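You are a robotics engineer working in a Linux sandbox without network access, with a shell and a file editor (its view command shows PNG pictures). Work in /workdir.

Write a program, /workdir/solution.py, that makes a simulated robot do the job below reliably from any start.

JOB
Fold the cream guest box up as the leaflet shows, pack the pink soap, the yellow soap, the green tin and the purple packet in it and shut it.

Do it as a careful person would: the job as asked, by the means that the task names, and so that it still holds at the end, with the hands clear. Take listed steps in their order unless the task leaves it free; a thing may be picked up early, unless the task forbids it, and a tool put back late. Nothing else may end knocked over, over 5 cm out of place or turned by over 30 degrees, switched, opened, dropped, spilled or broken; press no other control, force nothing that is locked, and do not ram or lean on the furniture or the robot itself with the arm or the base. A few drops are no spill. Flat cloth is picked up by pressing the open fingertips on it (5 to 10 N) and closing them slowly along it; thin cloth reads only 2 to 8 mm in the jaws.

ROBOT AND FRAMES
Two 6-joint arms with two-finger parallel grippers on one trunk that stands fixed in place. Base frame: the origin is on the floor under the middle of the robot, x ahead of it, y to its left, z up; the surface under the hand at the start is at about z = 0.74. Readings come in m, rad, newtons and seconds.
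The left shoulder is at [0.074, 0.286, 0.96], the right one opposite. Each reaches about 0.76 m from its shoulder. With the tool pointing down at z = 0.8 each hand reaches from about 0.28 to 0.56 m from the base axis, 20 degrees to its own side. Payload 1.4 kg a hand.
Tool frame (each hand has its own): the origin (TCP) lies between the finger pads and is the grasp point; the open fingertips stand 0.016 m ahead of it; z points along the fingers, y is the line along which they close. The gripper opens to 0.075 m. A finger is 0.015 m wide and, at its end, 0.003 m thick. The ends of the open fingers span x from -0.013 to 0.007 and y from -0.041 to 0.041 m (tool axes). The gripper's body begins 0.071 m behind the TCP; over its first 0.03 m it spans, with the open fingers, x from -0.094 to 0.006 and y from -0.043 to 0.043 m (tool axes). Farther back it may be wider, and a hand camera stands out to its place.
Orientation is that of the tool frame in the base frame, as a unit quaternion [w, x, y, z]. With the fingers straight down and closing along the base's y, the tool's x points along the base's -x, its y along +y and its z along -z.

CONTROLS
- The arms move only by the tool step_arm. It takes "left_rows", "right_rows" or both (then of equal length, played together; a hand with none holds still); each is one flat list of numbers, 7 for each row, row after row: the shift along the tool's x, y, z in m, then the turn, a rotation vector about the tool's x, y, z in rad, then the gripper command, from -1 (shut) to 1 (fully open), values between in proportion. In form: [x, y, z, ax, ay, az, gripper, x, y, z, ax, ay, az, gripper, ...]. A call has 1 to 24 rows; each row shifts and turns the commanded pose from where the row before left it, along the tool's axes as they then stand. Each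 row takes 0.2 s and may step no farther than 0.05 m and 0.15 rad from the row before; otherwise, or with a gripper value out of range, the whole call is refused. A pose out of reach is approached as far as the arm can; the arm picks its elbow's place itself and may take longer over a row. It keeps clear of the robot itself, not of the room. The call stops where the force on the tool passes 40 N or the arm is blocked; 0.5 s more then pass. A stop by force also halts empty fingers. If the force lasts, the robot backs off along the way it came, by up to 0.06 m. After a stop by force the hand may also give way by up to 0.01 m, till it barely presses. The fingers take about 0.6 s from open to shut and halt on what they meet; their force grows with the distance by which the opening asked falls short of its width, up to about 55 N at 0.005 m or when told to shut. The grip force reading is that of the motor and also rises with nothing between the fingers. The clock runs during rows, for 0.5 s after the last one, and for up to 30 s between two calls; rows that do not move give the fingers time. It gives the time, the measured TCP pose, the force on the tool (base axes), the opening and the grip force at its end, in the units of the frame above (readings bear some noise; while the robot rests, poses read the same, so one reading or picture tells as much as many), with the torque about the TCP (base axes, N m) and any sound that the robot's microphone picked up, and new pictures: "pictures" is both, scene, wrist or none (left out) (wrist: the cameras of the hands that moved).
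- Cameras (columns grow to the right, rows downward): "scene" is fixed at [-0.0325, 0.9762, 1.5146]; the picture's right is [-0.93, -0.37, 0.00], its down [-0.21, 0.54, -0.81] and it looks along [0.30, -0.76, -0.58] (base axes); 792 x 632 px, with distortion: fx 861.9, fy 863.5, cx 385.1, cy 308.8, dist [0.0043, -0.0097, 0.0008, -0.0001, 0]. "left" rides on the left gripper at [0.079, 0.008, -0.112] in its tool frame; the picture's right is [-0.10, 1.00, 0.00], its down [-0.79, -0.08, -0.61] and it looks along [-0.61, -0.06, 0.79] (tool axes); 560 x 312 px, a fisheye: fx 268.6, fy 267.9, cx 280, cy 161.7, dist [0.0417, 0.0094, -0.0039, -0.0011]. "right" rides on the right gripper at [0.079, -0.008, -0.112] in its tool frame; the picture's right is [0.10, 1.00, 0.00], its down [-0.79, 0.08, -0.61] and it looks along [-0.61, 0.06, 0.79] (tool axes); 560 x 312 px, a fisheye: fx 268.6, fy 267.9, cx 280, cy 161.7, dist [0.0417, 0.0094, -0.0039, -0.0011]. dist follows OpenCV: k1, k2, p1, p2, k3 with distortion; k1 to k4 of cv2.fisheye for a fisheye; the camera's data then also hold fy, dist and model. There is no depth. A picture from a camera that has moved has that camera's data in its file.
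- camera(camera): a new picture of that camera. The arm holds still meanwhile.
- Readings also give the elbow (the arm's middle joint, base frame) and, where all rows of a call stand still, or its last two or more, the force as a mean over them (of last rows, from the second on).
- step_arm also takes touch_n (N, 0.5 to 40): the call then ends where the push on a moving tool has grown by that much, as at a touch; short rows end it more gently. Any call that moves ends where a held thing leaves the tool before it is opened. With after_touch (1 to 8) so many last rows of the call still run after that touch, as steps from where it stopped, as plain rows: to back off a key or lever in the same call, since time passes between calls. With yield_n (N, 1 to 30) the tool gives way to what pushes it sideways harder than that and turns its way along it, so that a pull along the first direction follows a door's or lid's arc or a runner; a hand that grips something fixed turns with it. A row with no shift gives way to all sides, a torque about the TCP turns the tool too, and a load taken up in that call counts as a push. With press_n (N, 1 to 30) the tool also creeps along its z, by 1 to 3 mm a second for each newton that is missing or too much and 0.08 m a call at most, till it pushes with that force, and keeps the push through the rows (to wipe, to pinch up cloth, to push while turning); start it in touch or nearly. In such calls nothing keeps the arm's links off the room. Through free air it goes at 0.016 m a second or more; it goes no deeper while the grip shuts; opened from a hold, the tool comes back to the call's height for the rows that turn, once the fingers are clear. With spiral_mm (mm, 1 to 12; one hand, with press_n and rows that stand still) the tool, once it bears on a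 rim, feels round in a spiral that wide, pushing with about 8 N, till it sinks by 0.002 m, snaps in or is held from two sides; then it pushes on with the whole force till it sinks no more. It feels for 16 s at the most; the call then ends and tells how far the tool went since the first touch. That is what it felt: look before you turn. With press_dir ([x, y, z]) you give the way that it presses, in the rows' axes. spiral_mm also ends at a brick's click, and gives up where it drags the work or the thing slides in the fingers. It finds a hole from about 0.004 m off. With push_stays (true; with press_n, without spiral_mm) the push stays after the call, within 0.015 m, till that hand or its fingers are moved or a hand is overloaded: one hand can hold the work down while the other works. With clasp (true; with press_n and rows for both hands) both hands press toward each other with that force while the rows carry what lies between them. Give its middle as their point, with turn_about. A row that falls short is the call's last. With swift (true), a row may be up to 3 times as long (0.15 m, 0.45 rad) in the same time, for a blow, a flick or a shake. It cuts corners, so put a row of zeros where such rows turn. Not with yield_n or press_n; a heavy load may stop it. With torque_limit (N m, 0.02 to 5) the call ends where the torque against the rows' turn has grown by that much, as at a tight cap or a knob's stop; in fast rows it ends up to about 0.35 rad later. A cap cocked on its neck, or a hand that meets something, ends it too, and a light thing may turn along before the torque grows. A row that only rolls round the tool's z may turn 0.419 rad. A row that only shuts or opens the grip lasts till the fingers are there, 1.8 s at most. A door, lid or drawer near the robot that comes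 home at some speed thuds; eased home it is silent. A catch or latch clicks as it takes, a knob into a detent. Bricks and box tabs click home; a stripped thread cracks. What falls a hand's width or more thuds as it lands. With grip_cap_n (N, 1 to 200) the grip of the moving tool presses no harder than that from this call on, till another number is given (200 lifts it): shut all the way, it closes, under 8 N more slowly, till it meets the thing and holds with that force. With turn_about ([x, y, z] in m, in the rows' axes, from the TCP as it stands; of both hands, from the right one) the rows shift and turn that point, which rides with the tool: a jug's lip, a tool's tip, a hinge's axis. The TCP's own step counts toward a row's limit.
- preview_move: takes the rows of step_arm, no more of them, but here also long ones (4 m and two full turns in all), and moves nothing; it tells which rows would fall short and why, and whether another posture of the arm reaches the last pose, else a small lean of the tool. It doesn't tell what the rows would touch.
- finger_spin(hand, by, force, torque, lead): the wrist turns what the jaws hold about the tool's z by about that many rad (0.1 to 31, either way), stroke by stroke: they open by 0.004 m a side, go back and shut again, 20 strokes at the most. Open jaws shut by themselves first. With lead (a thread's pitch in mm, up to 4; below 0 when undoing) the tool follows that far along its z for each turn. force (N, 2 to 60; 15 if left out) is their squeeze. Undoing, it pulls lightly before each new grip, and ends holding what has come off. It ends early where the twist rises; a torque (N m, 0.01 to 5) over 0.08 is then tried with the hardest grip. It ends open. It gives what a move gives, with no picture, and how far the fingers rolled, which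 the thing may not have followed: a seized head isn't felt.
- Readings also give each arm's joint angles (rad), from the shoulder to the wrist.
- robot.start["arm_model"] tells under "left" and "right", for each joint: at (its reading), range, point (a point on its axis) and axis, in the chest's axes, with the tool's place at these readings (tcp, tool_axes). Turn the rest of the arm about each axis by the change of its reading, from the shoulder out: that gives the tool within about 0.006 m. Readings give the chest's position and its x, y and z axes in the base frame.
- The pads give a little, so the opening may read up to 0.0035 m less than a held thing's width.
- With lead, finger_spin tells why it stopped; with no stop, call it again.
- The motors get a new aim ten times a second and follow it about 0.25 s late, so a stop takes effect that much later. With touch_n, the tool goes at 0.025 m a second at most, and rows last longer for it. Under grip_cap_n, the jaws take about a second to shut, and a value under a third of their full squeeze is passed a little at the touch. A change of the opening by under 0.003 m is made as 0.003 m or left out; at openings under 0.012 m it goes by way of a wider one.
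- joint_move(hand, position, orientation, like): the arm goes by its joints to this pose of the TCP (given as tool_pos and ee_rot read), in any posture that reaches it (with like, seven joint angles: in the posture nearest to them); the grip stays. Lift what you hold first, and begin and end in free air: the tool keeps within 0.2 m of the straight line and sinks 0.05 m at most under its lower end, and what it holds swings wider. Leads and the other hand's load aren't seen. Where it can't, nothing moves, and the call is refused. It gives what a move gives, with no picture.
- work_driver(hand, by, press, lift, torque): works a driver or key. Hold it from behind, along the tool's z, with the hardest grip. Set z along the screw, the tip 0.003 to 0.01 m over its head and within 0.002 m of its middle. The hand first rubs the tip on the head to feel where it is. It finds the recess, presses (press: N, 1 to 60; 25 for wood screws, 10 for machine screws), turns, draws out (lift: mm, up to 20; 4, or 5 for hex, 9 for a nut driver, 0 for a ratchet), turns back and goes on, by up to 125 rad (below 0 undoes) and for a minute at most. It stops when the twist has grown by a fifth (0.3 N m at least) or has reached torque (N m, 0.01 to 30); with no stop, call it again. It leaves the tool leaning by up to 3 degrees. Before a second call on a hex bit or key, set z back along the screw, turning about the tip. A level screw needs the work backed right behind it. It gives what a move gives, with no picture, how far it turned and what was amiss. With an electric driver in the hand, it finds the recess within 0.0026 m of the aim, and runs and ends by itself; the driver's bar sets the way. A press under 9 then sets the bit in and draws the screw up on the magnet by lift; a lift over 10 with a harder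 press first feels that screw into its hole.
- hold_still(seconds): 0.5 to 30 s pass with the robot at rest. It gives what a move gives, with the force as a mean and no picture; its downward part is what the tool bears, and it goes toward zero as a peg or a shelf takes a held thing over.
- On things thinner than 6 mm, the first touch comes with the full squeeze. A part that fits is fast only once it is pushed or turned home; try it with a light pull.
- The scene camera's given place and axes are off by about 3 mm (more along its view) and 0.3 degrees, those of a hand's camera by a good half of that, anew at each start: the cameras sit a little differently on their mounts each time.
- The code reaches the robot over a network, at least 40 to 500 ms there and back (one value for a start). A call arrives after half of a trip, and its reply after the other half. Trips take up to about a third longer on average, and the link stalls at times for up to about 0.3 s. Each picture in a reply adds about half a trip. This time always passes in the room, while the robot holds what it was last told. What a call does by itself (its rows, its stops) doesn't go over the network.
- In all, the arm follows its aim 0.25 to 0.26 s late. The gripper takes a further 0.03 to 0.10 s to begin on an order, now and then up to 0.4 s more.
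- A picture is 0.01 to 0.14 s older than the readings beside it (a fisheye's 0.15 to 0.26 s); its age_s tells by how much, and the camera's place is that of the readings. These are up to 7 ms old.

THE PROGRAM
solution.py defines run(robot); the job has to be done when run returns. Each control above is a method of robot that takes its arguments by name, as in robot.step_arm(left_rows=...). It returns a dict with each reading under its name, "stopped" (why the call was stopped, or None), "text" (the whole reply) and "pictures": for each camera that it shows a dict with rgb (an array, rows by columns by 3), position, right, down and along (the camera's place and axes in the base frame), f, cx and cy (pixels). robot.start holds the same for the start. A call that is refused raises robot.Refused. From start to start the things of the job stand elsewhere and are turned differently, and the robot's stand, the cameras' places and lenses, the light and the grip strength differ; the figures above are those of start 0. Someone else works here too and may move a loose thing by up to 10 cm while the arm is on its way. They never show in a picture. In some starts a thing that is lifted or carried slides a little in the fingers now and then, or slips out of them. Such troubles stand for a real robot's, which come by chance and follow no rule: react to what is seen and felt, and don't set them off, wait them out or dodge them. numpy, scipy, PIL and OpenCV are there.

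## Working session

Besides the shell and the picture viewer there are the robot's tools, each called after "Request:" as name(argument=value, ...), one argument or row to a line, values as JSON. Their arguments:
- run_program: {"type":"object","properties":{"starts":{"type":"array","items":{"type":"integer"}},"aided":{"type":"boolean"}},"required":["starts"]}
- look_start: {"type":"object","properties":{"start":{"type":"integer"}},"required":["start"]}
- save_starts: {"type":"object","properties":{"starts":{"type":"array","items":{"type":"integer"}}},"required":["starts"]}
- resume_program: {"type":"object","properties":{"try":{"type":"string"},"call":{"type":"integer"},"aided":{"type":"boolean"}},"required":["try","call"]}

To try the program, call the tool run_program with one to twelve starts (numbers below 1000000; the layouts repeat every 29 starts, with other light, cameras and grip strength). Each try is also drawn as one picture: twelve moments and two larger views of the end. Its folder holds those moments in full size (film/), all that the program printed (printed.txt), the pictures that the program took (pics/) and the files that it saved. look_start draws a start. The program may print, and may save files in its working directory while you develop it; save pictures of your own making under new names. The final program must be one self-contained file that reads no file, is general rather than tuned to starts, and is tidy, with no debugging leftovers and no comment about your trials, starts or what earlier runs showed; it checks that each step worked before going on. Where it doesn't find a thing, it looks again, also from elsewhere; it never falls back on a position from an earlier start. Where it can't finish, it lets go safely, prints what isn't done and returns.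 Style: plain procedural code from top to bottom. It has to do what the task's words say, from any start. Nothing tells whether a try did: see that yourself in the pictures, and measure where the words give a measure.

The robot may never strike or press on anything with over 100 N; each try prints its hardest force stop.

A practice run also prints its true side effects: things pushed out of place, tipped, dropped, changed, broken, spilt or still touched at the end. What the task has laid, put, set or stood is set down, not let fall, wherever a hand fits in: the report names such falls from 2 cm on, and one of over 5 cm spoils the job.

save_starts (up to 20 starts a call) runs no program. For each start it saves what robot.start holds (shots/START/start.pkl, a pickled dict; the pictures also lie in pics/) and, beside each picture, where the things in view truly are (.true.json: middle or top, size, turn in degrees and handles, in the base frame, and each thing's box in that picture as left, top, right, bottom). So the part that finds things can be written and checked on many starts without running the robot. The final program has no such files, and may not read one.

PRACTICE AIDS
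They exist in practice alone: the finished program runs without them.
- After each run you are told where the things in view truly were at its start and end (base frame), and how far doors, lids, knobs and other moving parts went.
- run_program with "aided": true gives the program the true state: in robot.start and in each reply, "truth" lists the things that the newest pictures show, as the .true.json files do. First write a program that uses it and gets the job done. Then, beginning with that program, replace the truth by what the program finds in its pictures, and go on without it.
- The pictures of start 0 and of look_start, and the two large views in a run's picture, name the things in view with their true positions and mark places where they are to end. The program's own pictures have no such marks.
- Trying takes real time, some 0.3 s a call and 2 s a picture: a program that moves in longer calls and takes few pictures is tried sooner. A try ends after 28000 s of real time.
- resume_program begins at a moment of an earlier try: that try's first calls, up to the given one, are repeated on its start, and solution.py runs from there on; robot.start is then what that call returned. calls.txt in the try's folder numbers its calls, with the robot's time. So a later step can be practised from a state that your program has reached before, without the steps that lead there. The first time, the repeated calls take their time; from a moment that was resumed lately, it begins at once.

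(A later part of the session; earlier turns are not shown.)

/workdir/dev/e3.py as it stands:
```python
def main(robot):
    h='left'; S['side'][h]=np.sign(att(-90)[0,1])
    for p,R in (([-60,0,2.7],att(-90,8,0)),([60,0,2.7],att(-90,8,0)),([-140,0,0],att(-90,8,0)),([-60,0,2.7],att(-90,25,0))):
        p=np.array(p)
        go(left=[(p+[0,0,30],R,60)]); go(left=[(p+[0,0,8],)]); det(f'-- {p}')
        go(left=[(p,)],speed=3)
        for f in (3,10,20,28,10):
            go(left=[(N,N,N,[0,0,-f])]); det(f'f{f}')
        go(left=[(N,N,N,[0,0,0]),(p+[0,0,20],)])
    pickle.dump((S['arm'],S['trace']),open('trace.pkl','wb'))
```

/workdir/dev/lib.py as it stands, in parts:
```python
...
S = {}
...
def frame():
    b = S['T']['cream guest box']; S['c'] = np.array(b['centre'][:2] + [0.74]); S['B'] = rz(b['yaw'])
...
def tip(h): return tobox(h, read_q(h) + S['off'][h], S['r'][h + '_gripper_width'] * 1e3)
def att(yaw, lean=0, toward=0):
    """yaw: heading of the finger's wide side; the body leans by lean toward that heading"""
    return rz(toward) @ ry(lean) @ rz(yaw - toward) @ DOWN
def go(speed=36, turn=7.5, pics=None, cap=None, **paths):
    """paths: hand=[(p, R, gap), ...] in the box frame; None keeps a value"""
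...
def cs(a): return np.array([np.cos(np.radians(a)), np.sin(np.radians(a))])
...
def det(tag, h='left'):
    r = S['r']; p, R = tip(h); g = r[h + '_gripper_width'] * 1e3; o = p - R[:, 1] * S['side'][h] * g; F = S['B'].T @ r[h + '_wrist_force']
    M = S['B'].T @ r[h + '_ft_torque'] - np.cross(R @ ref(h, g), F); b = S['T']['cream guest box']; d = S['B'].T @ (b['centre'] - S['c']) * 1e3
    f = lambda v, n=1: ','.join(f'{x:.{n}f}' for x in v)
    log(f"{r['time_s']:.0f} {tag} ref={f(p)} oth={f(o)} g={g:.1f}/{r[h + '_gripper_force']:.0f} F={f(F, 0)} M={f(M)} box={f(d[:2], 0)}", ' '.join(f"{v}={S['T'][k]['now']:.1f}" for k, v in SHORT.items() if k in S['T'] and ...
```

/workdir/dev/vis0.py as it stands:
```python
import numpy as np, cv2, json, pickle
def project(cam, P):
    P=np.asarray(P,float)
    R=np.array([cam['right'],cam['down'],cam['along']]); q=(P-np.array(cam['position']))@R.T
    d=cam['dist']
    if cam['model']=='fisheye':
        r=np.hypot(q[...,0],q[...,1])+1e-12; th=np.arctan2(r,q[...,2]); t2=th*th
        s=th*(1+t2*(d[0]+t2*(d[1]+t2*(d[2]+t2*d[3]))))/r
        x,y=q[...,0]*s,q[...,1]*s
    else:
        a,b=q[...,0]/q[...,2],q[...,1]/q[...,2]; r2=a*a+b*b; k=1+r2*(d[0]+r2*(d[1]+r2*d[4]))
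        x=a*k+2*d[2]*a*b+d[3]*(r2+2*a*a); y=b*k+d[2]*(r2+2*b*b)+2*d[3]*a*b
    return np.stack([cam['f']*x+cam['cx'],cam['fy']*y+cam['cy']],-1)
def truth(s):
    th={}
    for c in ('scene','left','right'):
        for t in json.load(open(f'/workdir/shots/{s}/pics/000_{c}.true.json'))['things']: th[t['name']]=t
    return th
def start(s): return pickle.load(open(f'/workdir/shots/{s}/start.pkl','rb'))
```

```bash
cd /workdir && sed -i 's/\[-140,0,0\]/[0,-170,0]/' dev/e3.py; cat dev/lib.py dev/e3.py > solution.py; for n in 0; do python3 dev/dry.py $n | grep -v '^q'; done
```

```text
calls 36 time 56
```

Request:
run_program(
  starts=[0],
  aided=true,
)

```text
start 0: the program ran to its end; ended at 62 s after 36 calls; force stops 0; side effects: none; picture: runs/020_start0/film.png
truly, at the start (base frame, m): cream guest box middle [0.377, 0.099, 0.741], turned -10.0 degrees; pink soap middle [0.31, -0.202, 0.756], turned -114.0 degrees; cream guest box inside top [0.377, 0.101, 0.743], turned -10.0 degrees; yellow soap middle [0.277, -0.279, 0.756], turned -114.0 degrees; green tin middle [0.38, -0.232, 0.755], turned -114.0 degrees; purple packet middle [0.346, -0.309, 0.756], turned -114.0 degrees; cream guest box left front ear middle [0.257, 0.032, 0.741], turned to -0.0 degrees (shut 90.0, open 0.0); cream guest box left side middle [0.272, 0.118, 0.741], turned to 0.0 degrees (shut 90.0, open 0.0); cream guest box front wall middle [0.362, 0.014, 0.741], turned to -0.0 degrees (shut 90.0, open 0.0); cream guest box wall top middle [0.358, -0.008, 0.741], turned to -0.0 degrees (shut 90.0, open 0.0); cream guest box inner wall middle [0.354, -0.03, 0.741], turned to 0.0 degrees (shut 90.0, open 0.0); cherry wood tray middle [0.328, -0.256,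 0.746], turned -114.0 degrees; cream guest box left back ear middle [0.287, 0.202, 0.741], turned to 0.0 degrees (shut 90.0, open 0.0); cream guest box back wall middle [0.392, 0.184, 0.741], turned to -0.0 degrees (shut 90.0, open 0.0); cream guest box right front ear middle [0.466, -0.005, 0.741], turned to -0.0 degrees (shut 90.0, open 0.0); cream guest box right side middle [0.481, 0.081, 0.741], turned to 0.0 degrees (shut 90.0, open 0.0)
truly, at the end (base frame, m): cream guest box middle [0.377, 0.1, 0.742], turned -10.0 degrees; pink soap middle [0.31, -0.202, 0.756], turned -114.0 degrees; cream guest box inside top [0.377, 0.101, 0.743], turned -10.0 degrees; yellow soap middle [0.277, -0.279, 0.756], turned -114.0 degrees; green tin middle [0.38, -0.232, 0.755], turned -114.0 degrees; purple packet middle [0.346, -0.309, 0.756], turned -114.0 degrees; cream guest box left side middle [0.272, 0.118, 0.742], turned to 0.0 degrees (shut 90.0, open 0.0); cream guest box left back ear middle [0.287, 0.202, 0.742], turned to 0.0 degrees (shut 90.0, open 0.0); cream guest box left front ear middle [0.257, 0.032, 0.742], turned to 0.0 degrees (shut 90.0, open 0.0); cream guest box front wall middle [0.362, 0.015, 0.742], turned to 0.0 degrees (shut 90.0, open 0.0); cream guest box back wall middle [0.392, 0.185, 0.742], turned to 0.0 degrees (shut 90.0, open 0.0); cream guest box wall top middle [0.358, -0.008, 0.742], turned to -0.0 degrees (shut 90.0, open 0.0); cream guest box inner wall middle [0.354, -0.03, 0.742], turned to -0.0 degrees (shut 90.0, open 0.0); cream guest box left lid wing middle [0.311, 0.283, 0.742], turned to 0.0 degrees (shut 90.0, open 0.0); cream guest box lid middle [0.406, 0.264, 0.742], turned to -0.0 degrees (shut 90.0, open 0.0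); cream guest box right side middle [0.481, 0.081, 0.742], turned to 0.0 degrees (shut 90.0, open 0.0)
truly, parts that move: cream guest box left front ear turns from 90 (shut) to 0 (open) degrees: -0 at the start, -0 to -0 on the way, 0 at the end; cream guest box left side turns from 90 (shut) to 0 (open) degrees: 0 at the start, 0 to 0 on the way, 0 at the end; cream guest box front wall turns from 90 (shut) to 0 (open) degrees: -0 at the start, -0 to -0 on the way, 0 at the end; cream guest box wall top turns from 90 (shut) to 0 (open) degrees: -0 at the start, -0 to -0 on the way, -0 at the end; cream guest box inner wall turns from 90 (shut) to 0 (open) degrees: 0 at the start, 0 to 0 on the way, -0 at the end; cream guest box left back ear turns from 90 (shut) to 0 (open) degrees: 0 at the start, 0 to 0 on the way, 0 at the end; cream guest box back wall turns from 90 (shut) to 0 (open) degrees: -0 at the start, -0 to -0 on the way, 0 at the end; cream guest box right front ear turns from 90 (shut) to 0 (open) degrees: -0 at the start, -0 to -0 on the way, 0 at the end
```

```bash
cd /workdir && tail -n 50 runs/020*/log.txt
```

```text
5 -- [-60.    0.    2.7] ref=-61.0,0.7,9.2 oth=-121.3,0.8,17.9 g=61.0/0 F=2,-2,-0 M=0.1,0.1,0.1 box=0,0 
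8 f3 ref=-60.6,0.3,3.3 oth=-120.9,0.4,11.9 g=60.9/0 F=-1,0,5 M=-0.1,-0.1,-0.1 box=0,0 
9 f10 ref=-60.1,0.2,3.6 oth=-120.4,0.4,12.2 g=60.9/0 F=-1,0,12 M=-0.0,-0.0,0.0 box=0,0 
11 f20 ref=-59.9,-0.4,4.3 oth=-120.2,-0.1,12.9 g=60.9/0 F=1,-0,20 M=-0.1,-0.1,0.0 box=0,0 
12 f28 ref=-62.4,1.1,3.5 oth=-122.4,1.5,12.6 g=60.7/0 F=2,1,28 M=-0.1,-0.1,-0.1 box=0,0 
15 f10 ref=-60.5,-0.3,3.9 oth=-120.8,0.1,12.7 g=60.9/0 F=0,-0,12 M=-0.0,-0.1,-0.1 box=0,0 
19 -- [60.   0.   2.7] ref=58.5,0.1,9.6 oth=-1.9,0.2,18.1 g=61.0/0 F=3,-2,0 M=0.0,0.1,0.1 box=0,0 
22 f3 ref=58.2,0.5,3.9 oth=-2.1,0.4,12.6 g=60.9/0 F=3,-1,6 M=-0.0,0.1,0.1 box=0,0 
24 f10 ref=58.1,-0.0,4.1 oth=-2.1,0.1,12.9 g=60.9/0 F=1,-1,12 M=-0.0,-0.0,0.0 box=0,0 
25 f20 ref=57.9,0.1,4.8 oth=-2.4,0.4,13.7 g=60.9/0 F=1,0,22 M=-0.0,-0.1,0.0 box=0,0 
27 f28 ref=55.6,1.0,3.3 oth=-4.3,1.2,12.8 g=60.7/0 F=2,-1,28 M=-0.1,-0.1,-0.0 box=0,0 
29 f10 ref=57.9,-1.0,4.6 oth=-2.4,-0.6,13.4 g=60.9/0 F=3,-1,12 M=0.0,0.0,-0.0 box=0,0 
35 -- [   0 -170    0] ref=-0.6,-170.1,7.4 oth=-61.0,-170.2,15.9 g=61.0/0 F=1,-0,1 M=-0.0,0.1,-0.0 box=0,0 
37 f3 ref=-1.5,-170.3,1.2 oth=-61.9,-170.4,9.8 g=61.0/0 F=-1,2,4 M=-0.0,-0.0,-0.1 box=0,0 
39 f10 ref=-2.1,-171.1,1.8 oth=-62.4,-170.9,10.4 g=60.9/0 F=-1,-0,10 M=-0.0,-0.1,-0.0 box=0,0 
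41 f20 ref=-2.0,-171.6,2.4 oth=-62.3,-171.2,10.9 g=60.9/0 F=1,1,20 M=-0.1,-0.2,-0.0 box=0,0 
42 f28 ref=-2.6,-169.1,1.9 oth=-62.8,-168.9,10.8 g=60.9/0 F=1,-1,28 M=-0.2,-0.2,-0.0 box=0,0 
44 f10 ref=-1.6,-171.6,2.0 oth=-61.9,-171.5,10.3 g=60.9/0 F=1,-1,13 M=-0.1,-0.0,-0.1 box=0,0 
50 -- [-60.    0.    2.7] ref=-61.0,1.0,9.5 oth=-116.2,1.1,35.6 g=61.0/0 F=0,-0,0 M=0.0,0.0,-0.0 box=0,0 
52 f3 ref=-60.8,2.1,4.4 oth=-115.9,2.1,30.3 g=60.9/0 F=1,-0,5 M=-0.0,0.0,0.0 box=0,0 
54 f10 ref=-61.4,1.2,4.9 oth=-116.3,1.6,31.2 g=60.9/0 F=0,-1,9 M=-0.0,-0.1,0.0 box=0,0 
56 f20 ref=-61.5,0.3,5.2 oth=-116.0,0.9,31.5 g=60.5/0 F=2,-1,18 M=-0.2,-0.2,-0.1 box=0,0 
57 f28 ref=-63.4,2.7,5.3 oth=-117.5,3.6,32.3 g=60.4/0 F=3,-1,25 M=-0.1,-0.2,0.1 box=0,0 
59 f10 ref=-61.6,1.3,5.1 oth=-116.2,2.1,31.6 g=60.7/0 F=1,-1,10 M=-0.0,-0.1,-0.0 box=-0,1 
```

```bash
cd /workdir && cat > dev/e3.py <<'E'
def side(sg,var,press=22,y=0):
    out=0 if sg>0 else 180; yaw=-90; L=39; h='left'; frame()
    S['side'][h]=-sg*np.sign(att(yaw)[0,1])
    P=lambda d,z=2.7:[sg*(86.5-d),y,z]
    def at(a,d,gap=None,F=None):
        e=np.array([d,-3.2])+L*cs(a); return (P(d),att(yaw,-np.degrees(np.arctan2(e[1],e[0])),out),gap or np.linalg.norm(e),F)
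    d=8 if var=='A' else 21
    go(left=[(P(d+7,60),att(yaw,np.degrees(3.2/(d+L+7)),out),d+L+14)]); go(left=[(P(d+7,12),)])
    go(left=[(P(d+7),),(N,N,N,[0,0,-5])],speed=4); det('down')
    go(left=[at(0,d),(N,),(N,)]); det('touch')
    go(left=[(N,N,N,[-sg*2,0,-press])]); det('press')
    if var=='A':
        go(left=[at(0,4),(N,)]); det('squeeze')
        for aa in ((5,10),(15,20),(25,30),(35,40)):
            go(left=[at(a,4,43) for a in aa]); det(f'A {aa}')
    else:
        go(left=[at(a,d) for a,d in ((0,18),(0,16.5),(4,15),(9,13.5),(14,12),(19,10.5),(24,9),(29,7.5),(34,6),(39,4.5))]); det('B')
    go(left=[(N,N,70),(N,),(N,N,N,[0,0,0]),(P(25,20),),(N,att(yaw,2,out))]); det('free')
def main(robot):
    for sg,v in zip((-1,1),'AB' if S['key']==.377 else 'BA'): side(sg,v)
E
cat dev/lib.py dev/e3.py > solution.py; for n in 0 7; do python3 dev/dry.py $n | grep -v '^q'; done
```

```text
calls 18 time 35
calls 18 time 34
```

Request:
run_program(
  starts=[0,7],
  aided=true,
)

```text
start 0: the program ran to its end; ended at 38 s after 18 calls; force stops 0; side effects: none; picture: runs/021_start0/film.png
truly, at the start (base frame, m): cream guest box middle [0.377, 0.099, 0.741], turned -10.0 degrees; pink soap middle [0.31, -0.202, 0.756], turned -114.0 degrees; cream guest box inside top [0.377, 0.101, 0.743], turned -10.0 degrees; yellow soap middle [0.277, -0.279, 0.756], turned -114.0 degrees; green tin middle [0.38, -0.232, 0.755], turned -114.0 degrees; purple packet middle [0.346, -0.309, 0.756], turned -114.0 degrees; cream guest box left front ear middle [0.257, 0.032, 0.741], turned to -0.0 degrees (shut 90.0, open 0.0); cream guest box left side middle [0.272, 0.118, 0.741], turned to 0.0 degrees (shut 90.0, open 0.0); cream guest box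 front wall middle [0.362, 0.014, 0.741], turned to -0.0 degrees (shut 90.0, open 0.0); cream guest box wall top middle [0.358, -0.008, 0.741], turned to -0.0 degrees (shut 90.0, open 0.0); cream guest box inner wall middle [0.354, -0.03, 0.741], turned to 0.0 degrees (shut 90.0, open 0.0); cherry wood tray middle [0.328, -0.256, 0.746], turned -114.0 degrees; cream guest box left back ear middle [0.287, 0.202, 0.741], turned to 0.0 degrees (shut 90.0, open 0.0); cream guest box back wall middle [0.392, 0.184, 0.741], turned to -0.0 degrees (shut 90.0, open 0.0); cream guest box right front ear middle [0.466, -0.005, 0.741], turned to -0.0 degrees (shut 90.0, open 0.0); cream guest box right side middle [0.481, 0.081, 0.741], turned to 0.0 degrees (shut 90.0, open 0.0)
truly, at the end (base frame, m): cream guest box middle [0.375, 0.1, 0.742], turned -11.0 degrees; pink soap middle [0.31, -0.202, 0.756], turned -114.0 degrees; cream guest box inside top [0.375, 0.101, 0.743], turned -11.0 degrees; yellow soap middle [0.277, -0.279, 0.756], turned -114.0 degrees; green tin middle [0.38, -0.232, 0.755], turned -114.0 degrees; purple packet middle [0.346, -0.309, 0.756], turned -114.0 degrees; cream guest box right side middle [0.479, 0.08, 0.743], turned to 5.1 degrees (shut 90.0, open 0.0); cream guest box right front ear middle [0.463, -0.006, 0.743], turned to -0.0 degrees (shut 90.0, open 0.0); cream guest box right back ear middle [0.495, 0.164, 0.743], turned to 0.0 degrees (shut 90.0, open 0.0); cream guest box front wall middle [0.359, 0.015, 0.742], turned to 0.2 degrees (shut 90.0, open 0.0); cream guest box back wall middle [0.391, 0.185, 0.742], turned to -0.0 degrees (shut 90.0, open 0.0); cream guest box wall top middle [0.355, -0.007, 0.742], turned to -0.0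 degrees (shut 90.0, open 0.0); cream guest box inner wall middle [0.35, -0.03, 0.742], turned to -0.0 degrees (shut 90.0, open 0.0); cream guest box right lid wing middle [0.501, 0.249, 0.742], turned to 0.0 degrees (shut 90.0, open 0.0); cream guest box lid middle [0.406, 0.264, 0.741], turned to 0.0 degrees (shut 90.0, open 0.0); cream guest box left side middle [0.27, 0.119, 0.742], turned to 1.2 degrees (shut 90.0, open 0.0)
truly, parts that move: cream guest box left front ear turns from 90 (shut) to 0 (open) degrees: -0 at the start, -0 to -0 on the way, 0 at the end; cream guest box left side turns from 90 (shut) to 0 (open) degrees: 0 at the start, 0 to 1.2 on the way, 1.2 at the end; cream guest box front wall turns from 90 (shut) to 0 (open) degrees: -0 at the start, -0 to 0.2 on the way, 0.2 at the end; cream guest box wall top turns from 90 (shut) to 0 (open) degrees: -0 at the start, -0 to -0 on the way, -0 at the end; cream guest box inner wall turns from 90 (shut) to 0 (open) degrees: 0 at the start, 0 to 0 on the way, -0 at the end; cream guest box left back ear turns from 90 (shut) to 0 (open) degrees: 0 at the start, 0 to 0 on the way, 0 at the end; cream guest box back wall turns from 90 (shut) to 0 (open) degrees: -0 at the start, -0 to -0 on the way, -0 at the end; cream guest box right front ear turns from 90 (shut) to 0 (open) degrees: -0 at the start, -0 to -0 on the way, -0 at the end

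start 7: the program ran to its end; ended at 32 s after 18 calls; force stops 0; side effects: none; picture: runs/021_start7/film.png
truly, at the start (base frame, m): cream guest box middle [0.403, 0.089, 0.741], turned 25.0 degrees; pink soap middle [0.398, -0.178, 0.756], turned -123.0 degrees; cream guest box inside top [0.403, 0.091, 0.743], turned 25.0 degrees; yellow soap middle [0.352, -0.249, 0.756], turned -123.0 degrees; green tin middle [0.462, -0.219, 0.755], turned -123.0 degrees; purple packet middle [0.416, -0.29, 0.756], turned -123.0 degrees; cream guest box left side middle [0.307, 0.045, 0.741], turned to 0.0 degrees (shut 90.0, open 0.0); cream guest box left back ear middle [0.272, 0.123, 0.741], turned to 0.0 degrees (shut 90.0, open 0.0); cherry wood tray middle [0.407, -0.234, 0.746], turned -123.0 degrees; cream guest box back wall middle [0.368, 0.168, 0.741], turned to -0.0 degrees (shut 90.0, open 0.0); cream guest box left front ear middle [0.344, -0.034, 0.741], turned to -0.0 degrees (shut 90.0, open 0.0); cream guest box front wall middle [0.439, 0.011, 0.741], turned to -0.0 degrees (shut 90.0, open 0.0); cream guest box wall top middle [0.449, -0.01, 0.741], turned to -0.0 degrees (shut 90.0, open 0.0); cream guest box left lid wing middle [0.245, 0.203, 0.741], turned to 0.0 degrees (shut 90.0, open 0.0); cream guest box inner wall middle [0.458, -0.03, 0.741], turned to 0.0 degrees (shut 90.0, open 0.0); cream guest box lid middle [0.334, 0.241, 0.741], turned to 0.0 degrees (shut 90.0, open 0.0)
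truly, at the end (base frame, m): cream guest box middle [0.406, 0.091, 0.742], turned 25.0 degrees; pink soap middle [0.398, -0.178, 0.756], turned -123.0 degrees; cream guest box inside top [0.406, 0.092, 0.743], turned 25.0 degrees; yellow soap middle [0.352, -0.249, 0.756], turned -123.0 degrees; green tin middle [0.462, -0.219, 0.755], turned -123.0 degrees; purple packet middle [0.416, -0.29, 0.756], turned -123.0 degrees; cream guest box right side middle [0.503, 0.135, 0.742], turned to 1.1 degrees (shut 90.0, open 0.0); cream guest box right front ear middle [0.539, 0.056, 0.742], turned to 0.0 degrees (shut 90.0, open 0.0); cream guest box right back ear middle [0.466, 0.213, 0.742], turned to 0.1 degrees (shut 90.0, open 0.0); cream guest box front wall middle [0.443, 0.012, 0.742], turned to 0.3 degrees (shut 90.0, open 0.0); cream guest box back wall middle [0.37, 0.169, 0.741], turned to -0.0 degrees (shut 90.0, open 0.0); cream guest box wall top middle [0.452, -0.008, 0.742], turned to -0.0 degrees (shut 90.0, open 0.0); cream guest box inner wall middle [0.462, -0.029, 0.742], turned to -0.0 degrees (shut 90.0, open 0.0); cream guest box right lid wing middle [0.422, 0.285, 0.742], turned to 0.0 degrees (shut 90.0, open 0.0); cream guest box lid middle [0.336, 0.242, 0.742], turned to 0.0 degrees (shut 90.0, open 0.0); cream guest box left side middle [0.31, 0.046, 0.742], turned to 0.0 degrees (shut 90.0, open 0.0)
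truly, parts that move: cream guest box left side turns from 90 (shut) to 0 (open) degrees: 0 at the start, 0 to 0.4 on the way, 0 at the end; cream guest box left back ear turns from 90 (shut) to 0 (open) degrees: 0 at the start, 0 to 0.1 on the way, 0.1 at the end; cream guest box back wall turns from 90 (shut) to 0 (open) degrees: -0 at the start, -0 to -0 on the way, -0 at the end; cream guest box left front ear turns from 90 (shut) to 0 (open) degrees: -0 at the start, -0 to -0 on the way, 0 at the end; cream guest box front wall turns from 90 (shut) to 0 (open) degrees: -0 at the start, -0 to 0.3 on the way, 0.3 at the end; cream guest box wall top turns from 90 (shut) to 0 (open) degrees: -0 at the start, -0 to -0 on the way, -0 at the end; cream guest box left lid wing turns from 90 (shut) to 0 (open) degrees: 0 at the start, 0 to 0 on the way, 0 at the end; cream guest box inner wall turns from 90 (shut) to 0 (open) degrees: 0 at the start, 0 to 0 on the way, -0 at the end
```

```bash
cd /workdir && tail -n 50 runs/021*/log.txt
```

```text
==> runs/021_start0/log.txt <==
7 down ref=-72.3,-0.4,3.5 oth=-132.7,-0.2,0.1 g=60.5/0 F=0,1,7 M=-0.1,0.4,0.0 box=0,0 
8 touch ref=-79.2,-0.4,2.9 oth=-126.5,-0.4,0.1 g=47.4/0 F=-0,0,4 M=-0.1,0.1,-0.1 box=-1,-0 
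10 press ref=-79.1,0.7,3.7 oth=-126.3,0.6,0.9 g=47.3/0 F=2,-0,22 M=-0.1,0.9,0.1 box=-1,-0 
12 squeeze ref=-83.1,-0.2,3.7 oth=-126.3,0.1,0.9 g=43.3/0 F=2,-1,19 M=0.0,0.7,0.1 box=-1,-0 
13 A (5, 10) ref=-83.5,1.0,3.8 oth=-126.3,1.4,7.7 g=43.0/0 F=-2,-1,19 M=-0.0,-0.2,0.0 box=-1,-0 LS=1.2
14 A (15, 20) ref=-84.3,0.7,4.3 oth=-125.6,1.2,15.5 g=42.8/0 F=-1,-1,18 M=-0.1,-0.2,0.0 box=-1,-0 LS=1.2
16 A (25, 30) ref=-84.9,1.3,5.3 oth=-123.7,2.0,23.1 g=42.7/0 F=0,-1,16 M=-0.1,-0.1,-0.0 box=-1,-0 LS=1.2
17 A (35, 40) ref=-85.4,1.4,6.4 oth=-120.6,2.6,30.6 g=42.7/0 F=1,-1,17 M=-0.1,-0.1,0.0 box=-1,-0 LS=1.2
21 free ref=-60.6,0.8,19.8 oth=-130.0,0.6,17.2 g=69.5/0 F=2,-3,-2 M=0.1,-0.0,0.1 box=-1,-0 LS=1.2
27 down ref=58.9,-0.5,4.3 oth=131.2,-0.5,0.6 g=72.4/0 F=0,-0,5 M=-0.1,-0.4,-0.1 box=0,0 LS=1.2
28 touch ref=65.7,-1.0,3.5 oth=126.1,-1.2,0.6 g=60.4/0 F=-3,1,4 M=-0.0,-0.3,0.0 box=0,0 LS=1.2
30 press ref=64.4,-3.0,4.9 oth=124.7,-3.3,1.7 g=60.4/0 F=0,-0,23 M=-0.1,-1.4,-0.1 box=0,0 LS=1.2
33 B ref=77.6,-2.4,3.2 oth=113.5,-2.0,25.5 g=42.2/0 F=-6,1,29 M=-0.1,0.1,-0.2 box=-3,0 LS=1.2 RS=5.1
38 free ref=61.0,-1.0,20.6 oth=130.9,-1.4,18.3 g=70.0/0 F=2,-1,-0 M=0.1,0.0,0.0 box=-1,1 LS=1.2 RS=5.1

==> runs/021_start7/log.txt <==
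5 down ref=-60.1,0.1,2.5 oth=-135.1,0.4,-0.3 g=75.0/0 F=1,1,5 M=0.0,0.4,0.0 box=0,0 
6 touch ref=-67.2,0.2,2.5 oth=-127.3,0.5,0.1 g=60.2/2 F=-0,0,4 M=0.0,-0.0,-0.0 box=-1,-0 
8 press ref=-66.5,0.5,2.8 oth=-126.7,0.8,0.3 g=60.2/1 F=-0,-1,20 M=-0.1,0.0,-0.0 box=-1,-0 
11 B ref=-75.4,1.9,4.6 oth=-111.9,2.9,26.0 g=42.3/0 F=-1,-4,17 M=-0.0,-0.1,-0.0 box=3,-0 
15 free ref=-62.6,-0.0,19.8 oth=-132.8,-0.0,17.8 g=70.3/0 F=0,3,-1 M=-0.1,-0.0,-0.1 box=2,0 
20 down ref=72.2,0.7,3.8 oth=133.4,0.7,0.3 g=61.3/0 F=1,-2,6 M=0.0,-0.3,-0.1 box=0,0 
21 touch ref=79.9,0.9,3.2 oth=127.1,0.9,0.3 g=47.3/0 F=-2,2,5 M=-0.0,-0.2,0.0 box=1,0 
23 press ref=78.6,-0.3,3.4 oth=125.5,-0.6,0.5 g=47.0/0 F=0,-1,22 M=-0.2,-1.0,-0.0 box=1,0 
24 squeeze ref=81.7,-0.4,3.7 oth=124.7,-0.8,0.9 g=43.1/0 F=0,-0,19 M=-0.2,-0.8,-0.0 box=1,0 
25 A (5, 10) ref=82.0,0.3,3.3 oth=124.4,0.1,6.6 g=42.6/0 F=5,-3,22 M=0.0,0.1,-0.0 box=1,0 RS=1.1
26 A (15, 20) ref=82.5,-0.8,3.9 oth=123.9,-1.0,14.0 g=42.6/0 F=3,1,22 M=-0.0,0.1,-0.1 box=1,0 RS=1.1
27 A (25, 30) ref=82.5,-0.0,3.8 oth=121.4,-0.1,20.4 g=42.3/0 F=1,0,25 M=0.0,0.0,-0.0 box=1,0 RS=1.1
28 A (35, 40) ref=82.5,-0.7,4.2 oth=117.8,-0.5,26.9 g=42.0/0 F=1,1,24 M=0.0,0.2,-0.0 box=1,0 RS=1.1
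32 free ref=62.4,-0.7,20.9 oth=132.3,-0.9,18.5 g=70.0/0 F=3,-3,-0 M=0.0,0.0,-0.1 box=1,0 RS=1.1
```

```bash
cd /workdir && cat > dev/e3.py <<'E'
def drag(p,lean,f,d=30):
    p=np.array(p,float); S['side']['left']=np.sign(att(-90)[0,1])*np.sign(lean+.1)
    go(left=[(p+[0,0,20],att(-90,lean,0),40)]); go(left=[(p+[0,0,5],),(p,),(N,N,N,[0,0,-f])],speed=5)
    go(left=[(p+[d,0,0],N,N,[f*.3,0,-f])],speed=3); det(f'{p} lean {lean} +')
    go(left=[(p-[d,0,0],N,N,[-f*.3,0,-f])],speed=3); det(f'  -')
    q=tip('left')[0]; go(left=[(q,N,N,[0,0,0]),(q+[0,0,20],)])
def main(robot):
    for lean in (3,10,20,30): drag([20,-180,0],lean,14)
    go(right=[([45,-45,80],att(0,35,-90),0)],left=[([0,100,80],)])
    go(right=[([0,-45,15],),([0,-45,3],),(N,N,N,[0,0,-25])])
    for lean in (3,25): drag([0,30,2.7],lean,10)
    go(right=[(N,N,N,[0,0,0]),([45,-45,80],)])
    drag([0,30,2.7],3,20)
E
cat dev/lib.py dev/e3.py > solution.py; for n in 0 ; do python3 dev/dry.py $n | grep -v '^q'; done
```

```text
LIMIT left [  50. -180.    0.] -9 [ 51.9  90.2  16.5  82.8  86.7 -51.3]
LIMIT left [  20. -180.   20.] -9 [ 53.3  86.5   8.3  95.1  82.  -50.1]
LIMIT left [  20. -180.    5.] -9 [ 53.3  91.5   1.3  96.9  82.  -50.1]
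LIMIT left [  20. -180.    0.] -9 [ 53.3  92.    1.3  96.   82.  -50.1]
LIMIT left [  20. -180.    0.] -9 [ 53.4  97.1   3.6  95.   79.9 -50.6]
LIMIT left [  50. -180.    0.] -9 [ 50.3  99.1  -1.7  96.9  83.4 -53. ]
LIMIT left [ -10. -180.    0.] -0.2865117627699094 [ 57.1 105.  -12.5 104.4  76.3 -46.8]
LIMIT left [ -10.6 -179.3   -0.1] -0.3090448678081496 [ 56.  100.1 -15.7 104.7  81.7 -47.3]
LIMIT left [ -10.6 -179.3   19.9] -0.31593467814058784 [ 56.   96.2 -13.4 106.1  81.7 -47.3]
LIMIT left [  20. -180.   20.] -9 [ 51.1  76.   32.5  89.7  75.9 -53.7]
LIMIT left [  20. -180.    5.] -9 [ 51.1  87.6  11.6  97.8  75.9 -53.5]
LIMIT left [  20. -180.    0.] -9 [ 51.1  88.1  11.6  97.3  75.9 -53.5]
LIMIT left [  20. -180.    0.] -9 [ 51.2  93.1  13.8  96.3  75.4 -54. ]
LIMIT left [  50. -180.    0.] -9 [ 48.3 102.3  -6.7 104.3  79.  -55.6]
LIMIT left [ -10. -180.    0.] -9 [ 54.7 101.4  -4.1 104.4  71.9 -50.6]
LIMIT left [ -18.8 -171.7   -0.8] -0.29346672288492215 [ 53.7  96.5  -7.4 104.8  75.5 -50.7]
LIMIT left [ -18.8 -171.7   19.2] -0.3129160265517432 [ 53.6  92.4  -4.6 105.9  75.6 -50.8]
LIMIT left [  20. -180.   20.] -9 [ 49.1  95.7  -4.6 115.7  70.5 -57.9]
LIMIT left [  20. -180.    5.] -9 [ 49.1  87.3  15.  102.4  70.5 -57.2]
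LIMIT left [  20. -180.    0.] -9 [ 49.2  87.8  15.  101.9  70.5 -57.2]
LIMIT left [  20. -180.    0.] -9 [ 49.2  92.8  17.3 100.9  71.4 -57.2]
LIMIT left [  50. -180.    0.] -9 [ 46.4  92.3  14.6  99.2  74.7 -58.4]
LIMIT left [ -10. -180.    0.] -9 [ 52.6  81.   38.5  86.8  68.1 -54.1]
LIMIT left [ -33.7 -159.5   18.7] -0.04077636663123263 [ 51.5  74.3  33.3  90.3  70.  -54.1]
call 24 arms,shelfL,shelfR,tableL,tableR [ -4.5 148.9 100.3  78.5  40.6] [array([-0. , 30. , 22.7]), array([ -0., -45.,   3.])]
call 25 arms,shelfL,shelfR,tableL,tableR [ -8.3 148.9 100.3  58.5  40.6] [array([-0. , 30. ,  2.7]), array([ -0., -45.,   3.])]
call 26 arms,shelfL,shelfR,tableL,tableR [ -8.3 151.6 100.3  58.5  40.6] [array([30. , 30. ,  2.7]), array([ -0., -45.,   3.])]
call 27 arms,shelfL,shelfR,tableL,tableR [ -8.3 119.3 100.3  58.5  40.6] [array([-30. ,  30. ,   2.7]), array([ -0., -45.,   3.])]
call 28 arms,shelfL,shelfR,tableL,tableR [  5.6 119.3 100.3  58.5  40.6] [array([-30. ,  30. ,  22.7]), array([ -0., -45.,   3.])]
call 29 arms,shelfL,shelfR,tableL,tableR [ -4.5 138.4 100.3  68.   40.6] [array([-0. , 30. , 22.7]), array([ -0., -45.,   3.])]
call 30 arms,shelfL,shelfR,tableL,tableR [ -6.6 178.4 100.3  48.   40.6] [array([-0. , 30. ,  2.7]), array([ -0., -45.,   3.])]
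call 31 arms,shelfL,shelfR,tableL,tableR [ -8.3 181.1 100.3  48.   40.6] [array([30. , 30. ,  2.7]), array([ -0., -45.,   3.])]
call 32 arms,shelfL,shelfR,tableL,tableR [ -8.3 148.8 100.3  48.   40.6] [array([-30. ,  30. ,   2.7]), array([ -0., -45.,   3.])]
call 33 arms,shelfL,shelfR,tableL,tableR [ -7.1 148.8 100.3  48.   40.6] [array([-30. ,  30. ,  22.7]), array([ -0., -45.,   3.])]
call 34 arms,shelfL,shelfR,tableL,tableR [-11.8 148.8 100.3  68.   40.6] [array([-30. ,  30. ,  22.7]), array([ 45., -45.,  80.])]
call 35 arms,shelfL,shelfR,tableL,tableR [-10.3 148.3 158.3  72.5 117.6] [array([-0. , 30. , 22.7]), array([ 45., -45.,  80.])]
call 36 arms,shelfL,shelfR,tableL,tableR [-12.6 148.9 158.3  58.5 117.6] [array([-0. , 30. ,  2.7]), array([ 45., -45.,  80.])]
call 37 arms,shelfL,shelfR,tableL,tableR [-16.2 151.6 158.3  58.5 117.6] [array([30. , 30. ,  2.7]), array([ 45., -45.,  80.])]
call 38 arms,shelfL,shelfR,tableL,tableR [-13.9 119.3 158.3  58.5 117.6] [array([-30. ,  30. ,   2.7]), array([ 45., -45.,  80.])]
call 39 arms,shelfL,shelfR,tableL,tableR [  3.3 119.3 158.3  58.5 117.6] [array([-30. ,  30. ,  22.7]), array([ 45., -45.,  80.])]
calls 39 time 116
```

```bash
cd /workdir && sed -i 's/\[20,-180,0\]/[-30,290,0]/; s/\[0,30,2.7\]/[0,130,2.7]/g; s/\[0,100,80\]/[0,140,60]/; s/\[0,-45,/[0,-25,/g' dev/e3.py; cat dev/lib.py dev/e3.py > solution.py; for n in 0 ; do python3 dev/dry.py $n | grep -v '^q' | head; done
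```

```text
LIMIT left [  0. 140.  60.] -0.031051358873470436 [ 16.5  54.7  68.7  89.8  86.4 -87.2]
calls 38 time 108
```

Request:
run_program(
  starts=[0],
  aided=true,
)

```text
start 0: the program ran to its end; ended at 114 s after 38 calls; force stops 0; side effects: none; picture: runs/022_start0/film.png
truly, at the start (base frame, m): cream guest box middle [0.377, 0.099, 0.741], turned -10.0 degrees; pink soap middle [0.31, -0.202, 0.756], turned -114.0 degrees; cream guest box inside top [0.377, 0.101, 0.743], turned -10.0 degrees; yellow soap middle [0.277, -0.279, 0.756], turned -114.0 degrees; green tin middle [0.38, -0.232, 0.755], turned -114.0 degrees; purple packet middle [0.346, -0.309, 0.756], turned -114.0 degrees; cream guest box left front ear middle [0.257, 0.032, 0.741], turned to -0.0 degrees (shut 90.0, open 0.0); cream guest box left side middle [0.272, 0.118, 0.741], turned to 0.0 degrees (shut 90.0, open 0.0); cream guest box front wall middle [0.362, 0.014, 0.741], turned to -0.0 degrees (shut 90.0, open 0.0); cream guest box wall top middle [0.358, -0.008, 0.741], turned to -0.0 degrees (shut 90.0, open 0.0); cream guest box inner wall middle [0.354, -0.03, 0.741], turned to 0.0 degrees (shut 90.0, open 0.0); cherry wood tray middle [0.328, -0.256, 0.746], turned -114.0 degrees; cream guest box left back ear middle [0.287, 0.202, 0.741], turned to 0.0 degrees (shut 90.0, open 0.0); cream guest box back wall middle [0.392, 0.184, 0.741], turned to -0.0 degrees (shut 90.0, open 0.0); cream guest box right front ear middle [0.466, -0.005, 0.741], turned to -0.0 degrees (shut 90.0, open 0.0); cream guest box right side middle [0.481, 0.081, 0.741], turned to 0.0 degrees (shut 90.0, open 0.0)
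truly, at the end (base frame, m): cream guest box middle [0.371, 0.102, 0.742], turned -9.0 degrees; pink soap middle [0.31, -0.202, 0.756], turned -114.0 degrees; cream guest box inside top [0.372, 0.104, 0.743], turned -9.0 degrees; yellow soap middle [0.277, -0.279, 0.756], turned -114.0 degrees; green tin middle [0.38, -0.232, 0.755], turned -114.0 degrees; purple packet middle [0.346, -0.309, 0.756], turned -114.0 degrees; cream guest box back wall middle [0.385, 0.187, 0.742], turned to -0.0 degrees (shut 90.0, open 0.0); cream guest box lid middle [0.399, 0.267, 0.742], turned to 0.0 degrees (shut 90.0, open 0.0); cream guest box left lid wing middle [0.304, 0.285, 0.742], turned to 0.1 degrees (shut 90.0, open 0.0); cream guest box left back ear middle [0.281, 0.204, 0.742], turned to 0.0 degrees (shut 90.0, open 0.0); cream guest box front wall middle [0.357, 0.017, 0.742], turned to 0.0 degrees (shut 90.0, open 0.0); cream guest box right front ear middle [0.462, -0.001, 0.742], turned to 0.0 degrees (shut 90.0, open 0.0); cream guest box right side middle [0.476, 0.085, 0.742], turned to 0.0 degrees (shut 90.0, open 0.0); cream guest box wall top middle [0.354, -0.006, 0.742], turned to -0.0 degrees (shut 90.0, open 0.0); cream guest box right lid wing middle [0.494, 0.254, 0.742], turned to 0.1 degrees (shut 90.0, open 0.0); cream guest box lid flap middle [0.411, 0.343, 0.742], turned to 0.0 degrees (shut 90.0, open 0.0)
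truly, parts that move: cream guest box left front ear turns from 90 (shut) to 0 (open) degrees: -0 at the start, -0 to -0 on the way, 0 at the end; cream guest box left side turns from 90 (shut) to 0 (open) degrees: 0 at the start, 0 to 0 on the way, 0 at the end; cream guest box front wall turns from 90 (shut) to 0 (open) degrees: -0 at the start, -0 to -0 on the way, 0 at the end; cream guest box wall top turns from 90 (shut) to 0 (open) degrees: -0 at the start, -0 to -0 on the way, -0 at the end; cream guest box inner wall turns from 90 (shut) to 0 (open) degrees: 0 at the start, 0 to 0 on the way, -0 at the end; cream guest box left back ear turns from 90 (shut) to 0 (open) degrees: 0 at the start, 0 to 0 on the way, 0 at the end; cream guest box back wall turns from 90 (shut) to 0 (open) degrees: -0 at the start, -0 to -0 on the way, -0 at the end; cream guest box right front ear turns from 90 (shut) to 0 (open) degrees: -0 at the start, -0 to -0 on the way, 0 at the end
```

```bash
cd /workdir && tail -n 50 runs/022*/log.txt
```

```text
10 [-30. 290.   0.] lean 3 + ref=-29.2,288.7,1.3 oth=-67.9,287.7,7.7 g=39.3/0 F=-3,3,17 M=-0.0,-0.0,-0.1 box=0,0 
15   - ref=-34.1,289.7,2.5 oth=-73.4,290.2,0.7 g=39.4/0 F=7,-3,14 M=-0.1,0.6,0.1 box=0,0 
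24 [-30. 290.   0.] lean 10 + ref=-28.8,287.4,1.5 oth=-66.5,286.8,12.7 g=39.3/0 F=-6,2,15 M=0.0,-0.1,0.0 box=0,0 
29   - ref=-32.8,288.9,0.6 oth=-73.0,289.2,3.5 g=40.3/1 F=5,-2,15 M=-0.0,-0.1,0.0 box=0,0 
38 [-30. 290.   0.] lean 20 + ref=-29.3,287.6,2.7 oth=-64.4,287.5,20.4 g=39.3/0 F=-4,3,12 M=0.0,-0.1,-0.0 box=0,0 
44   - ref=-33.4,288.7,1.2 oth=-72.2,289.1,11.3 g=40.1/1 F=5,-2,15 M=-0.0,-0.2,-0.0 box=0,0 
53 [-30. 290.   0.] lean 30 + ref=-27.7,287.6,3.5 oth=-59.1,288.1,27.2 g=39.3/0 F=-5,2,9 M=0.1,-0.1,0.0 box=0,0 
58   - ref=-33.1,288.5,2.3 oth=-69.4,289.1,18.8 g=39.9/0 F=5,-2,16 M=-0.1,-0.2,0.0 box=0,0 
LIMIT left [  0. 140.  60.] -0.03106548040910484 [ 16.5  54.7  68.7  89.8  86.4 -87.2]
   !! ['left hand out of reach, approached as far as the arm can: row 12 (row 12: joint 4 at its end (1 is at the shoulder); short by 0.008 m and 0.0 rad)']
75 [  0.  130.    2.7] lean 3 + ref=-0.8,128.5,3.4 oth=-39.6,128.3,10.3 g=39.4/0 F=-2,-2,11 M=0.1,0.0,-0.1 box=-0,1 
80   - ref=-3.1,128.2,5.8 oth=-42.4,128.2,3.8 g=39.4/0 F=6,1,8 M=-0.0,0.3,-0.0 box=-0,1 
89 [  0.  130.    2.7] lean 25 + ref=1.4,129.0,4.8 oth=-31.9,129.1,25.8 g=39.4/0 F=-7,0,6 M=-0.0,-0.1,-0.1 box=-0,1 
94   - ref=-2.1,128.7,4.1 oth=-40.0,129.1,17.2 g=40.1/1 F=8,0,10 M=-0.1,0.0,0.0 box=-0,1 
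107 [  0.  130.    2.7] lean 3 + ref=-0.8,129.4,4.3 oth=-39.4,129.4,11.3 g=39.3/0 F=-2,-0,20 M=-0.1,0.0,-0.0 box=-0,1 
112   - ref=-4.2,129.1,5.6 oth=-43.4,128.9,3.6 g=39.3/0 F=6,3,20 M=-0.1,0.7,-0.1 box=-0,1 
```

```bash
cd /workdir && cat > dev/e3.py <<'E'
def main(robot):
    p=np.array([-30,290,0.]); S['side']['left']=np.sign(att(-90)[0,1])*-1
    go(left=[(p+[0,0,30],att(-90,20,180),30)]); go(left=[(p+[0,0,5],),(p,),(N,N,N,[0,0,-15])],speed=5)
    for ax in (0,1):
        for f in (4,8,12,16,8,0,-4,-8,-12,-16,-8,0):
            F=[0,0,-15]; F[ax]=f; go(left=[(N,N,N,F)]); det(f'{F}')
    pickle.dump((S['arm'],S['trace']),open('trace.pkl','wb'))
E
cat dev/lib.py dev/e3.py > solution.py; for n in 0 ; do python3 dev/dry.py $n | grep -v '^q' | head; done
```

```text
calls 26 time 37
```

Request:
run_program(
  starts=[0],
  aided=true,
)

```text
start 0: the program ran to its end; ended at 41 s after 26 calls; force stops 0; side effects: none; picture: runs/023_start0/film.png
truly, at the start (base frame, m): cream guest box middle [0.377, 0.099, 0.741], turned -10.0 degrees; pink soap middle [0.31, -0.202, 0.756], turned -114.0 degrees; cream guest box inside top [0.377, 0.101, 0.743], turned -10.0 degrees; yellow soap middle [0.277, -0.279, 0.756], turned -114.0 degrees; green tin middle [0.38, -0.232, 0.755], turned -114.0 degrees; purple packet middle [0.346, -0.309, 0.756], turned -114.0 degrees; cream guest box left front ear middle [0.257, 0.032, 0.741], turned to -0.0 degrees (shut 90.0, open 0.0); cream guest box left side middle [0.272, 0.118, 0.741], turned to 0.0 degrees (shut 90.0, open 0.0); cream guest box front wall middle [0.362, 0.014, 0.741], turned to -0.0 degrees (shut 90.0, open 0.0); cream guest box wall top middle [0.358, -0.008, 0.741],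 turned to -0.0 degrees (shut 90.0, open 0.0); cream guest box inner wall middle [0.354, -0.03, 0.741], turned to 0.0 degrees (shut 90.0, open 0.0); cherry wood tray middle [0.328, -0.256, 0.746], turned -114.0 degrees; cream guest box left back ear middle [0.287, 0.202, 0.741], turned to 0.0 degrees (shut 90.0, open 0.0); cream guest box back wall middle [0.392, 0.184, 0.741], turned to -0.0 degrees (shut 90.0, open 0.0); cream guest box right front ear middle [0.466, -0.005, 0.741], turned to -0.0 degrees (shut 90.0, open 0.0); cream guest box right side middle [0.481, 0.081, 0.741], turned to 0.0 degrees (shut 90.0, open 0.0)
truly, at the end (base frame, m): cream guest box middle [0.386, 0.15, 0.742], turned -4.0 degrees; pink soap middle [0.31, -0.202, 0.756], turned -114.0 degrees; cream guest box inside top [0.386, 0.152, 0.743], turned -4.0 degrees; yellow soap middle [0.277, -0.279, 0.756], turned -114.0 degrees; green tin middle [0.38, -0.232, 0.755], turned -114.0 degrees; purple packet middle [0.346, -0.309, 0.756], turned -114.0 degrees; cream guest box lid flap middle [0.402, 0.393, 0.742], turned to -0.1 degrees (shut 90.0, open 0.0); cream guest box lid middle [0.397, 0.317, 0.742], turned to 0.0 degrees (shut 90.0, open 0.0); cream guest box right lid wing middle [0.493, 0.314, 0.742], turned to 0.0 degrees (shut 90.0, open 0.0); cream guest box left lid wing middle [0.301, 0.326, 0.742], turned to 0.0 degrees (shut 90.0, open 0.0); cream guest box back wall middle [0.392, 0.236, 0.741], turned to 0.0 degrees (shut 90.0, open 0.0); cream guest box right back ear middle [0.497, 0.229, 0.742], turned to 0.0 degrees (shut 90.0, open 0.0); cream guest box left back ear middle [0.286, 0.242, 0.742], turned to 0.0 degrees (shut 90.0, open 0.0); cherry wood tray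 middle [0.328, -0.256, 0.746], turned -114.0 degrees; cream guest box right side middle [0.492, 0.143, 0.742], turned to 0.0 degrees (shut 90.0, open 0.0); cream guest box left side middle [0.28, 0.157, 0.742], turned to 0.0 degrees (shut 90.0, open 0.0)
truly, parts that move: cream guest box left front ear turns from 90 (shut) to 0 (open) degrees: -0 at the start, -0 to -0 on the way, -0 at the end; cream guest box left side turns from 90 (shut) to 0 (open) degrees: 0 at the start, 0 to 0 on the way, 0 at the end; cream guest box front wall turns from 90 (shut) to 0 (open) degrees: -0 at the start, -0 to -0 on the way, -0 at the end; cream guest box wall top turns from 90 (shut) to 0 (open) degrees: -0 at the start, -0 to -0 on the way, -0 at the end; cream guest box inner wall turns from 90 (shut) to 0 (open) degrees: 0 at the start, 0 to 0 on the way, 0 at the end; cream guest box left back ear turns from 90 (shut) to 0 (open) degrees: 0 at the start, 0 to 0 on the way, 0 at the end; cream guest box back wall turns from 90 (shut) to 0 (open) degrees: -0 at the start, -0 to -0 on the way, 0 at the end; cream guest box right front ear turns from 90 (shut) to 0 (open) degrees: -0 at the start, -0 to -0 on the way, -0 at the end
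```

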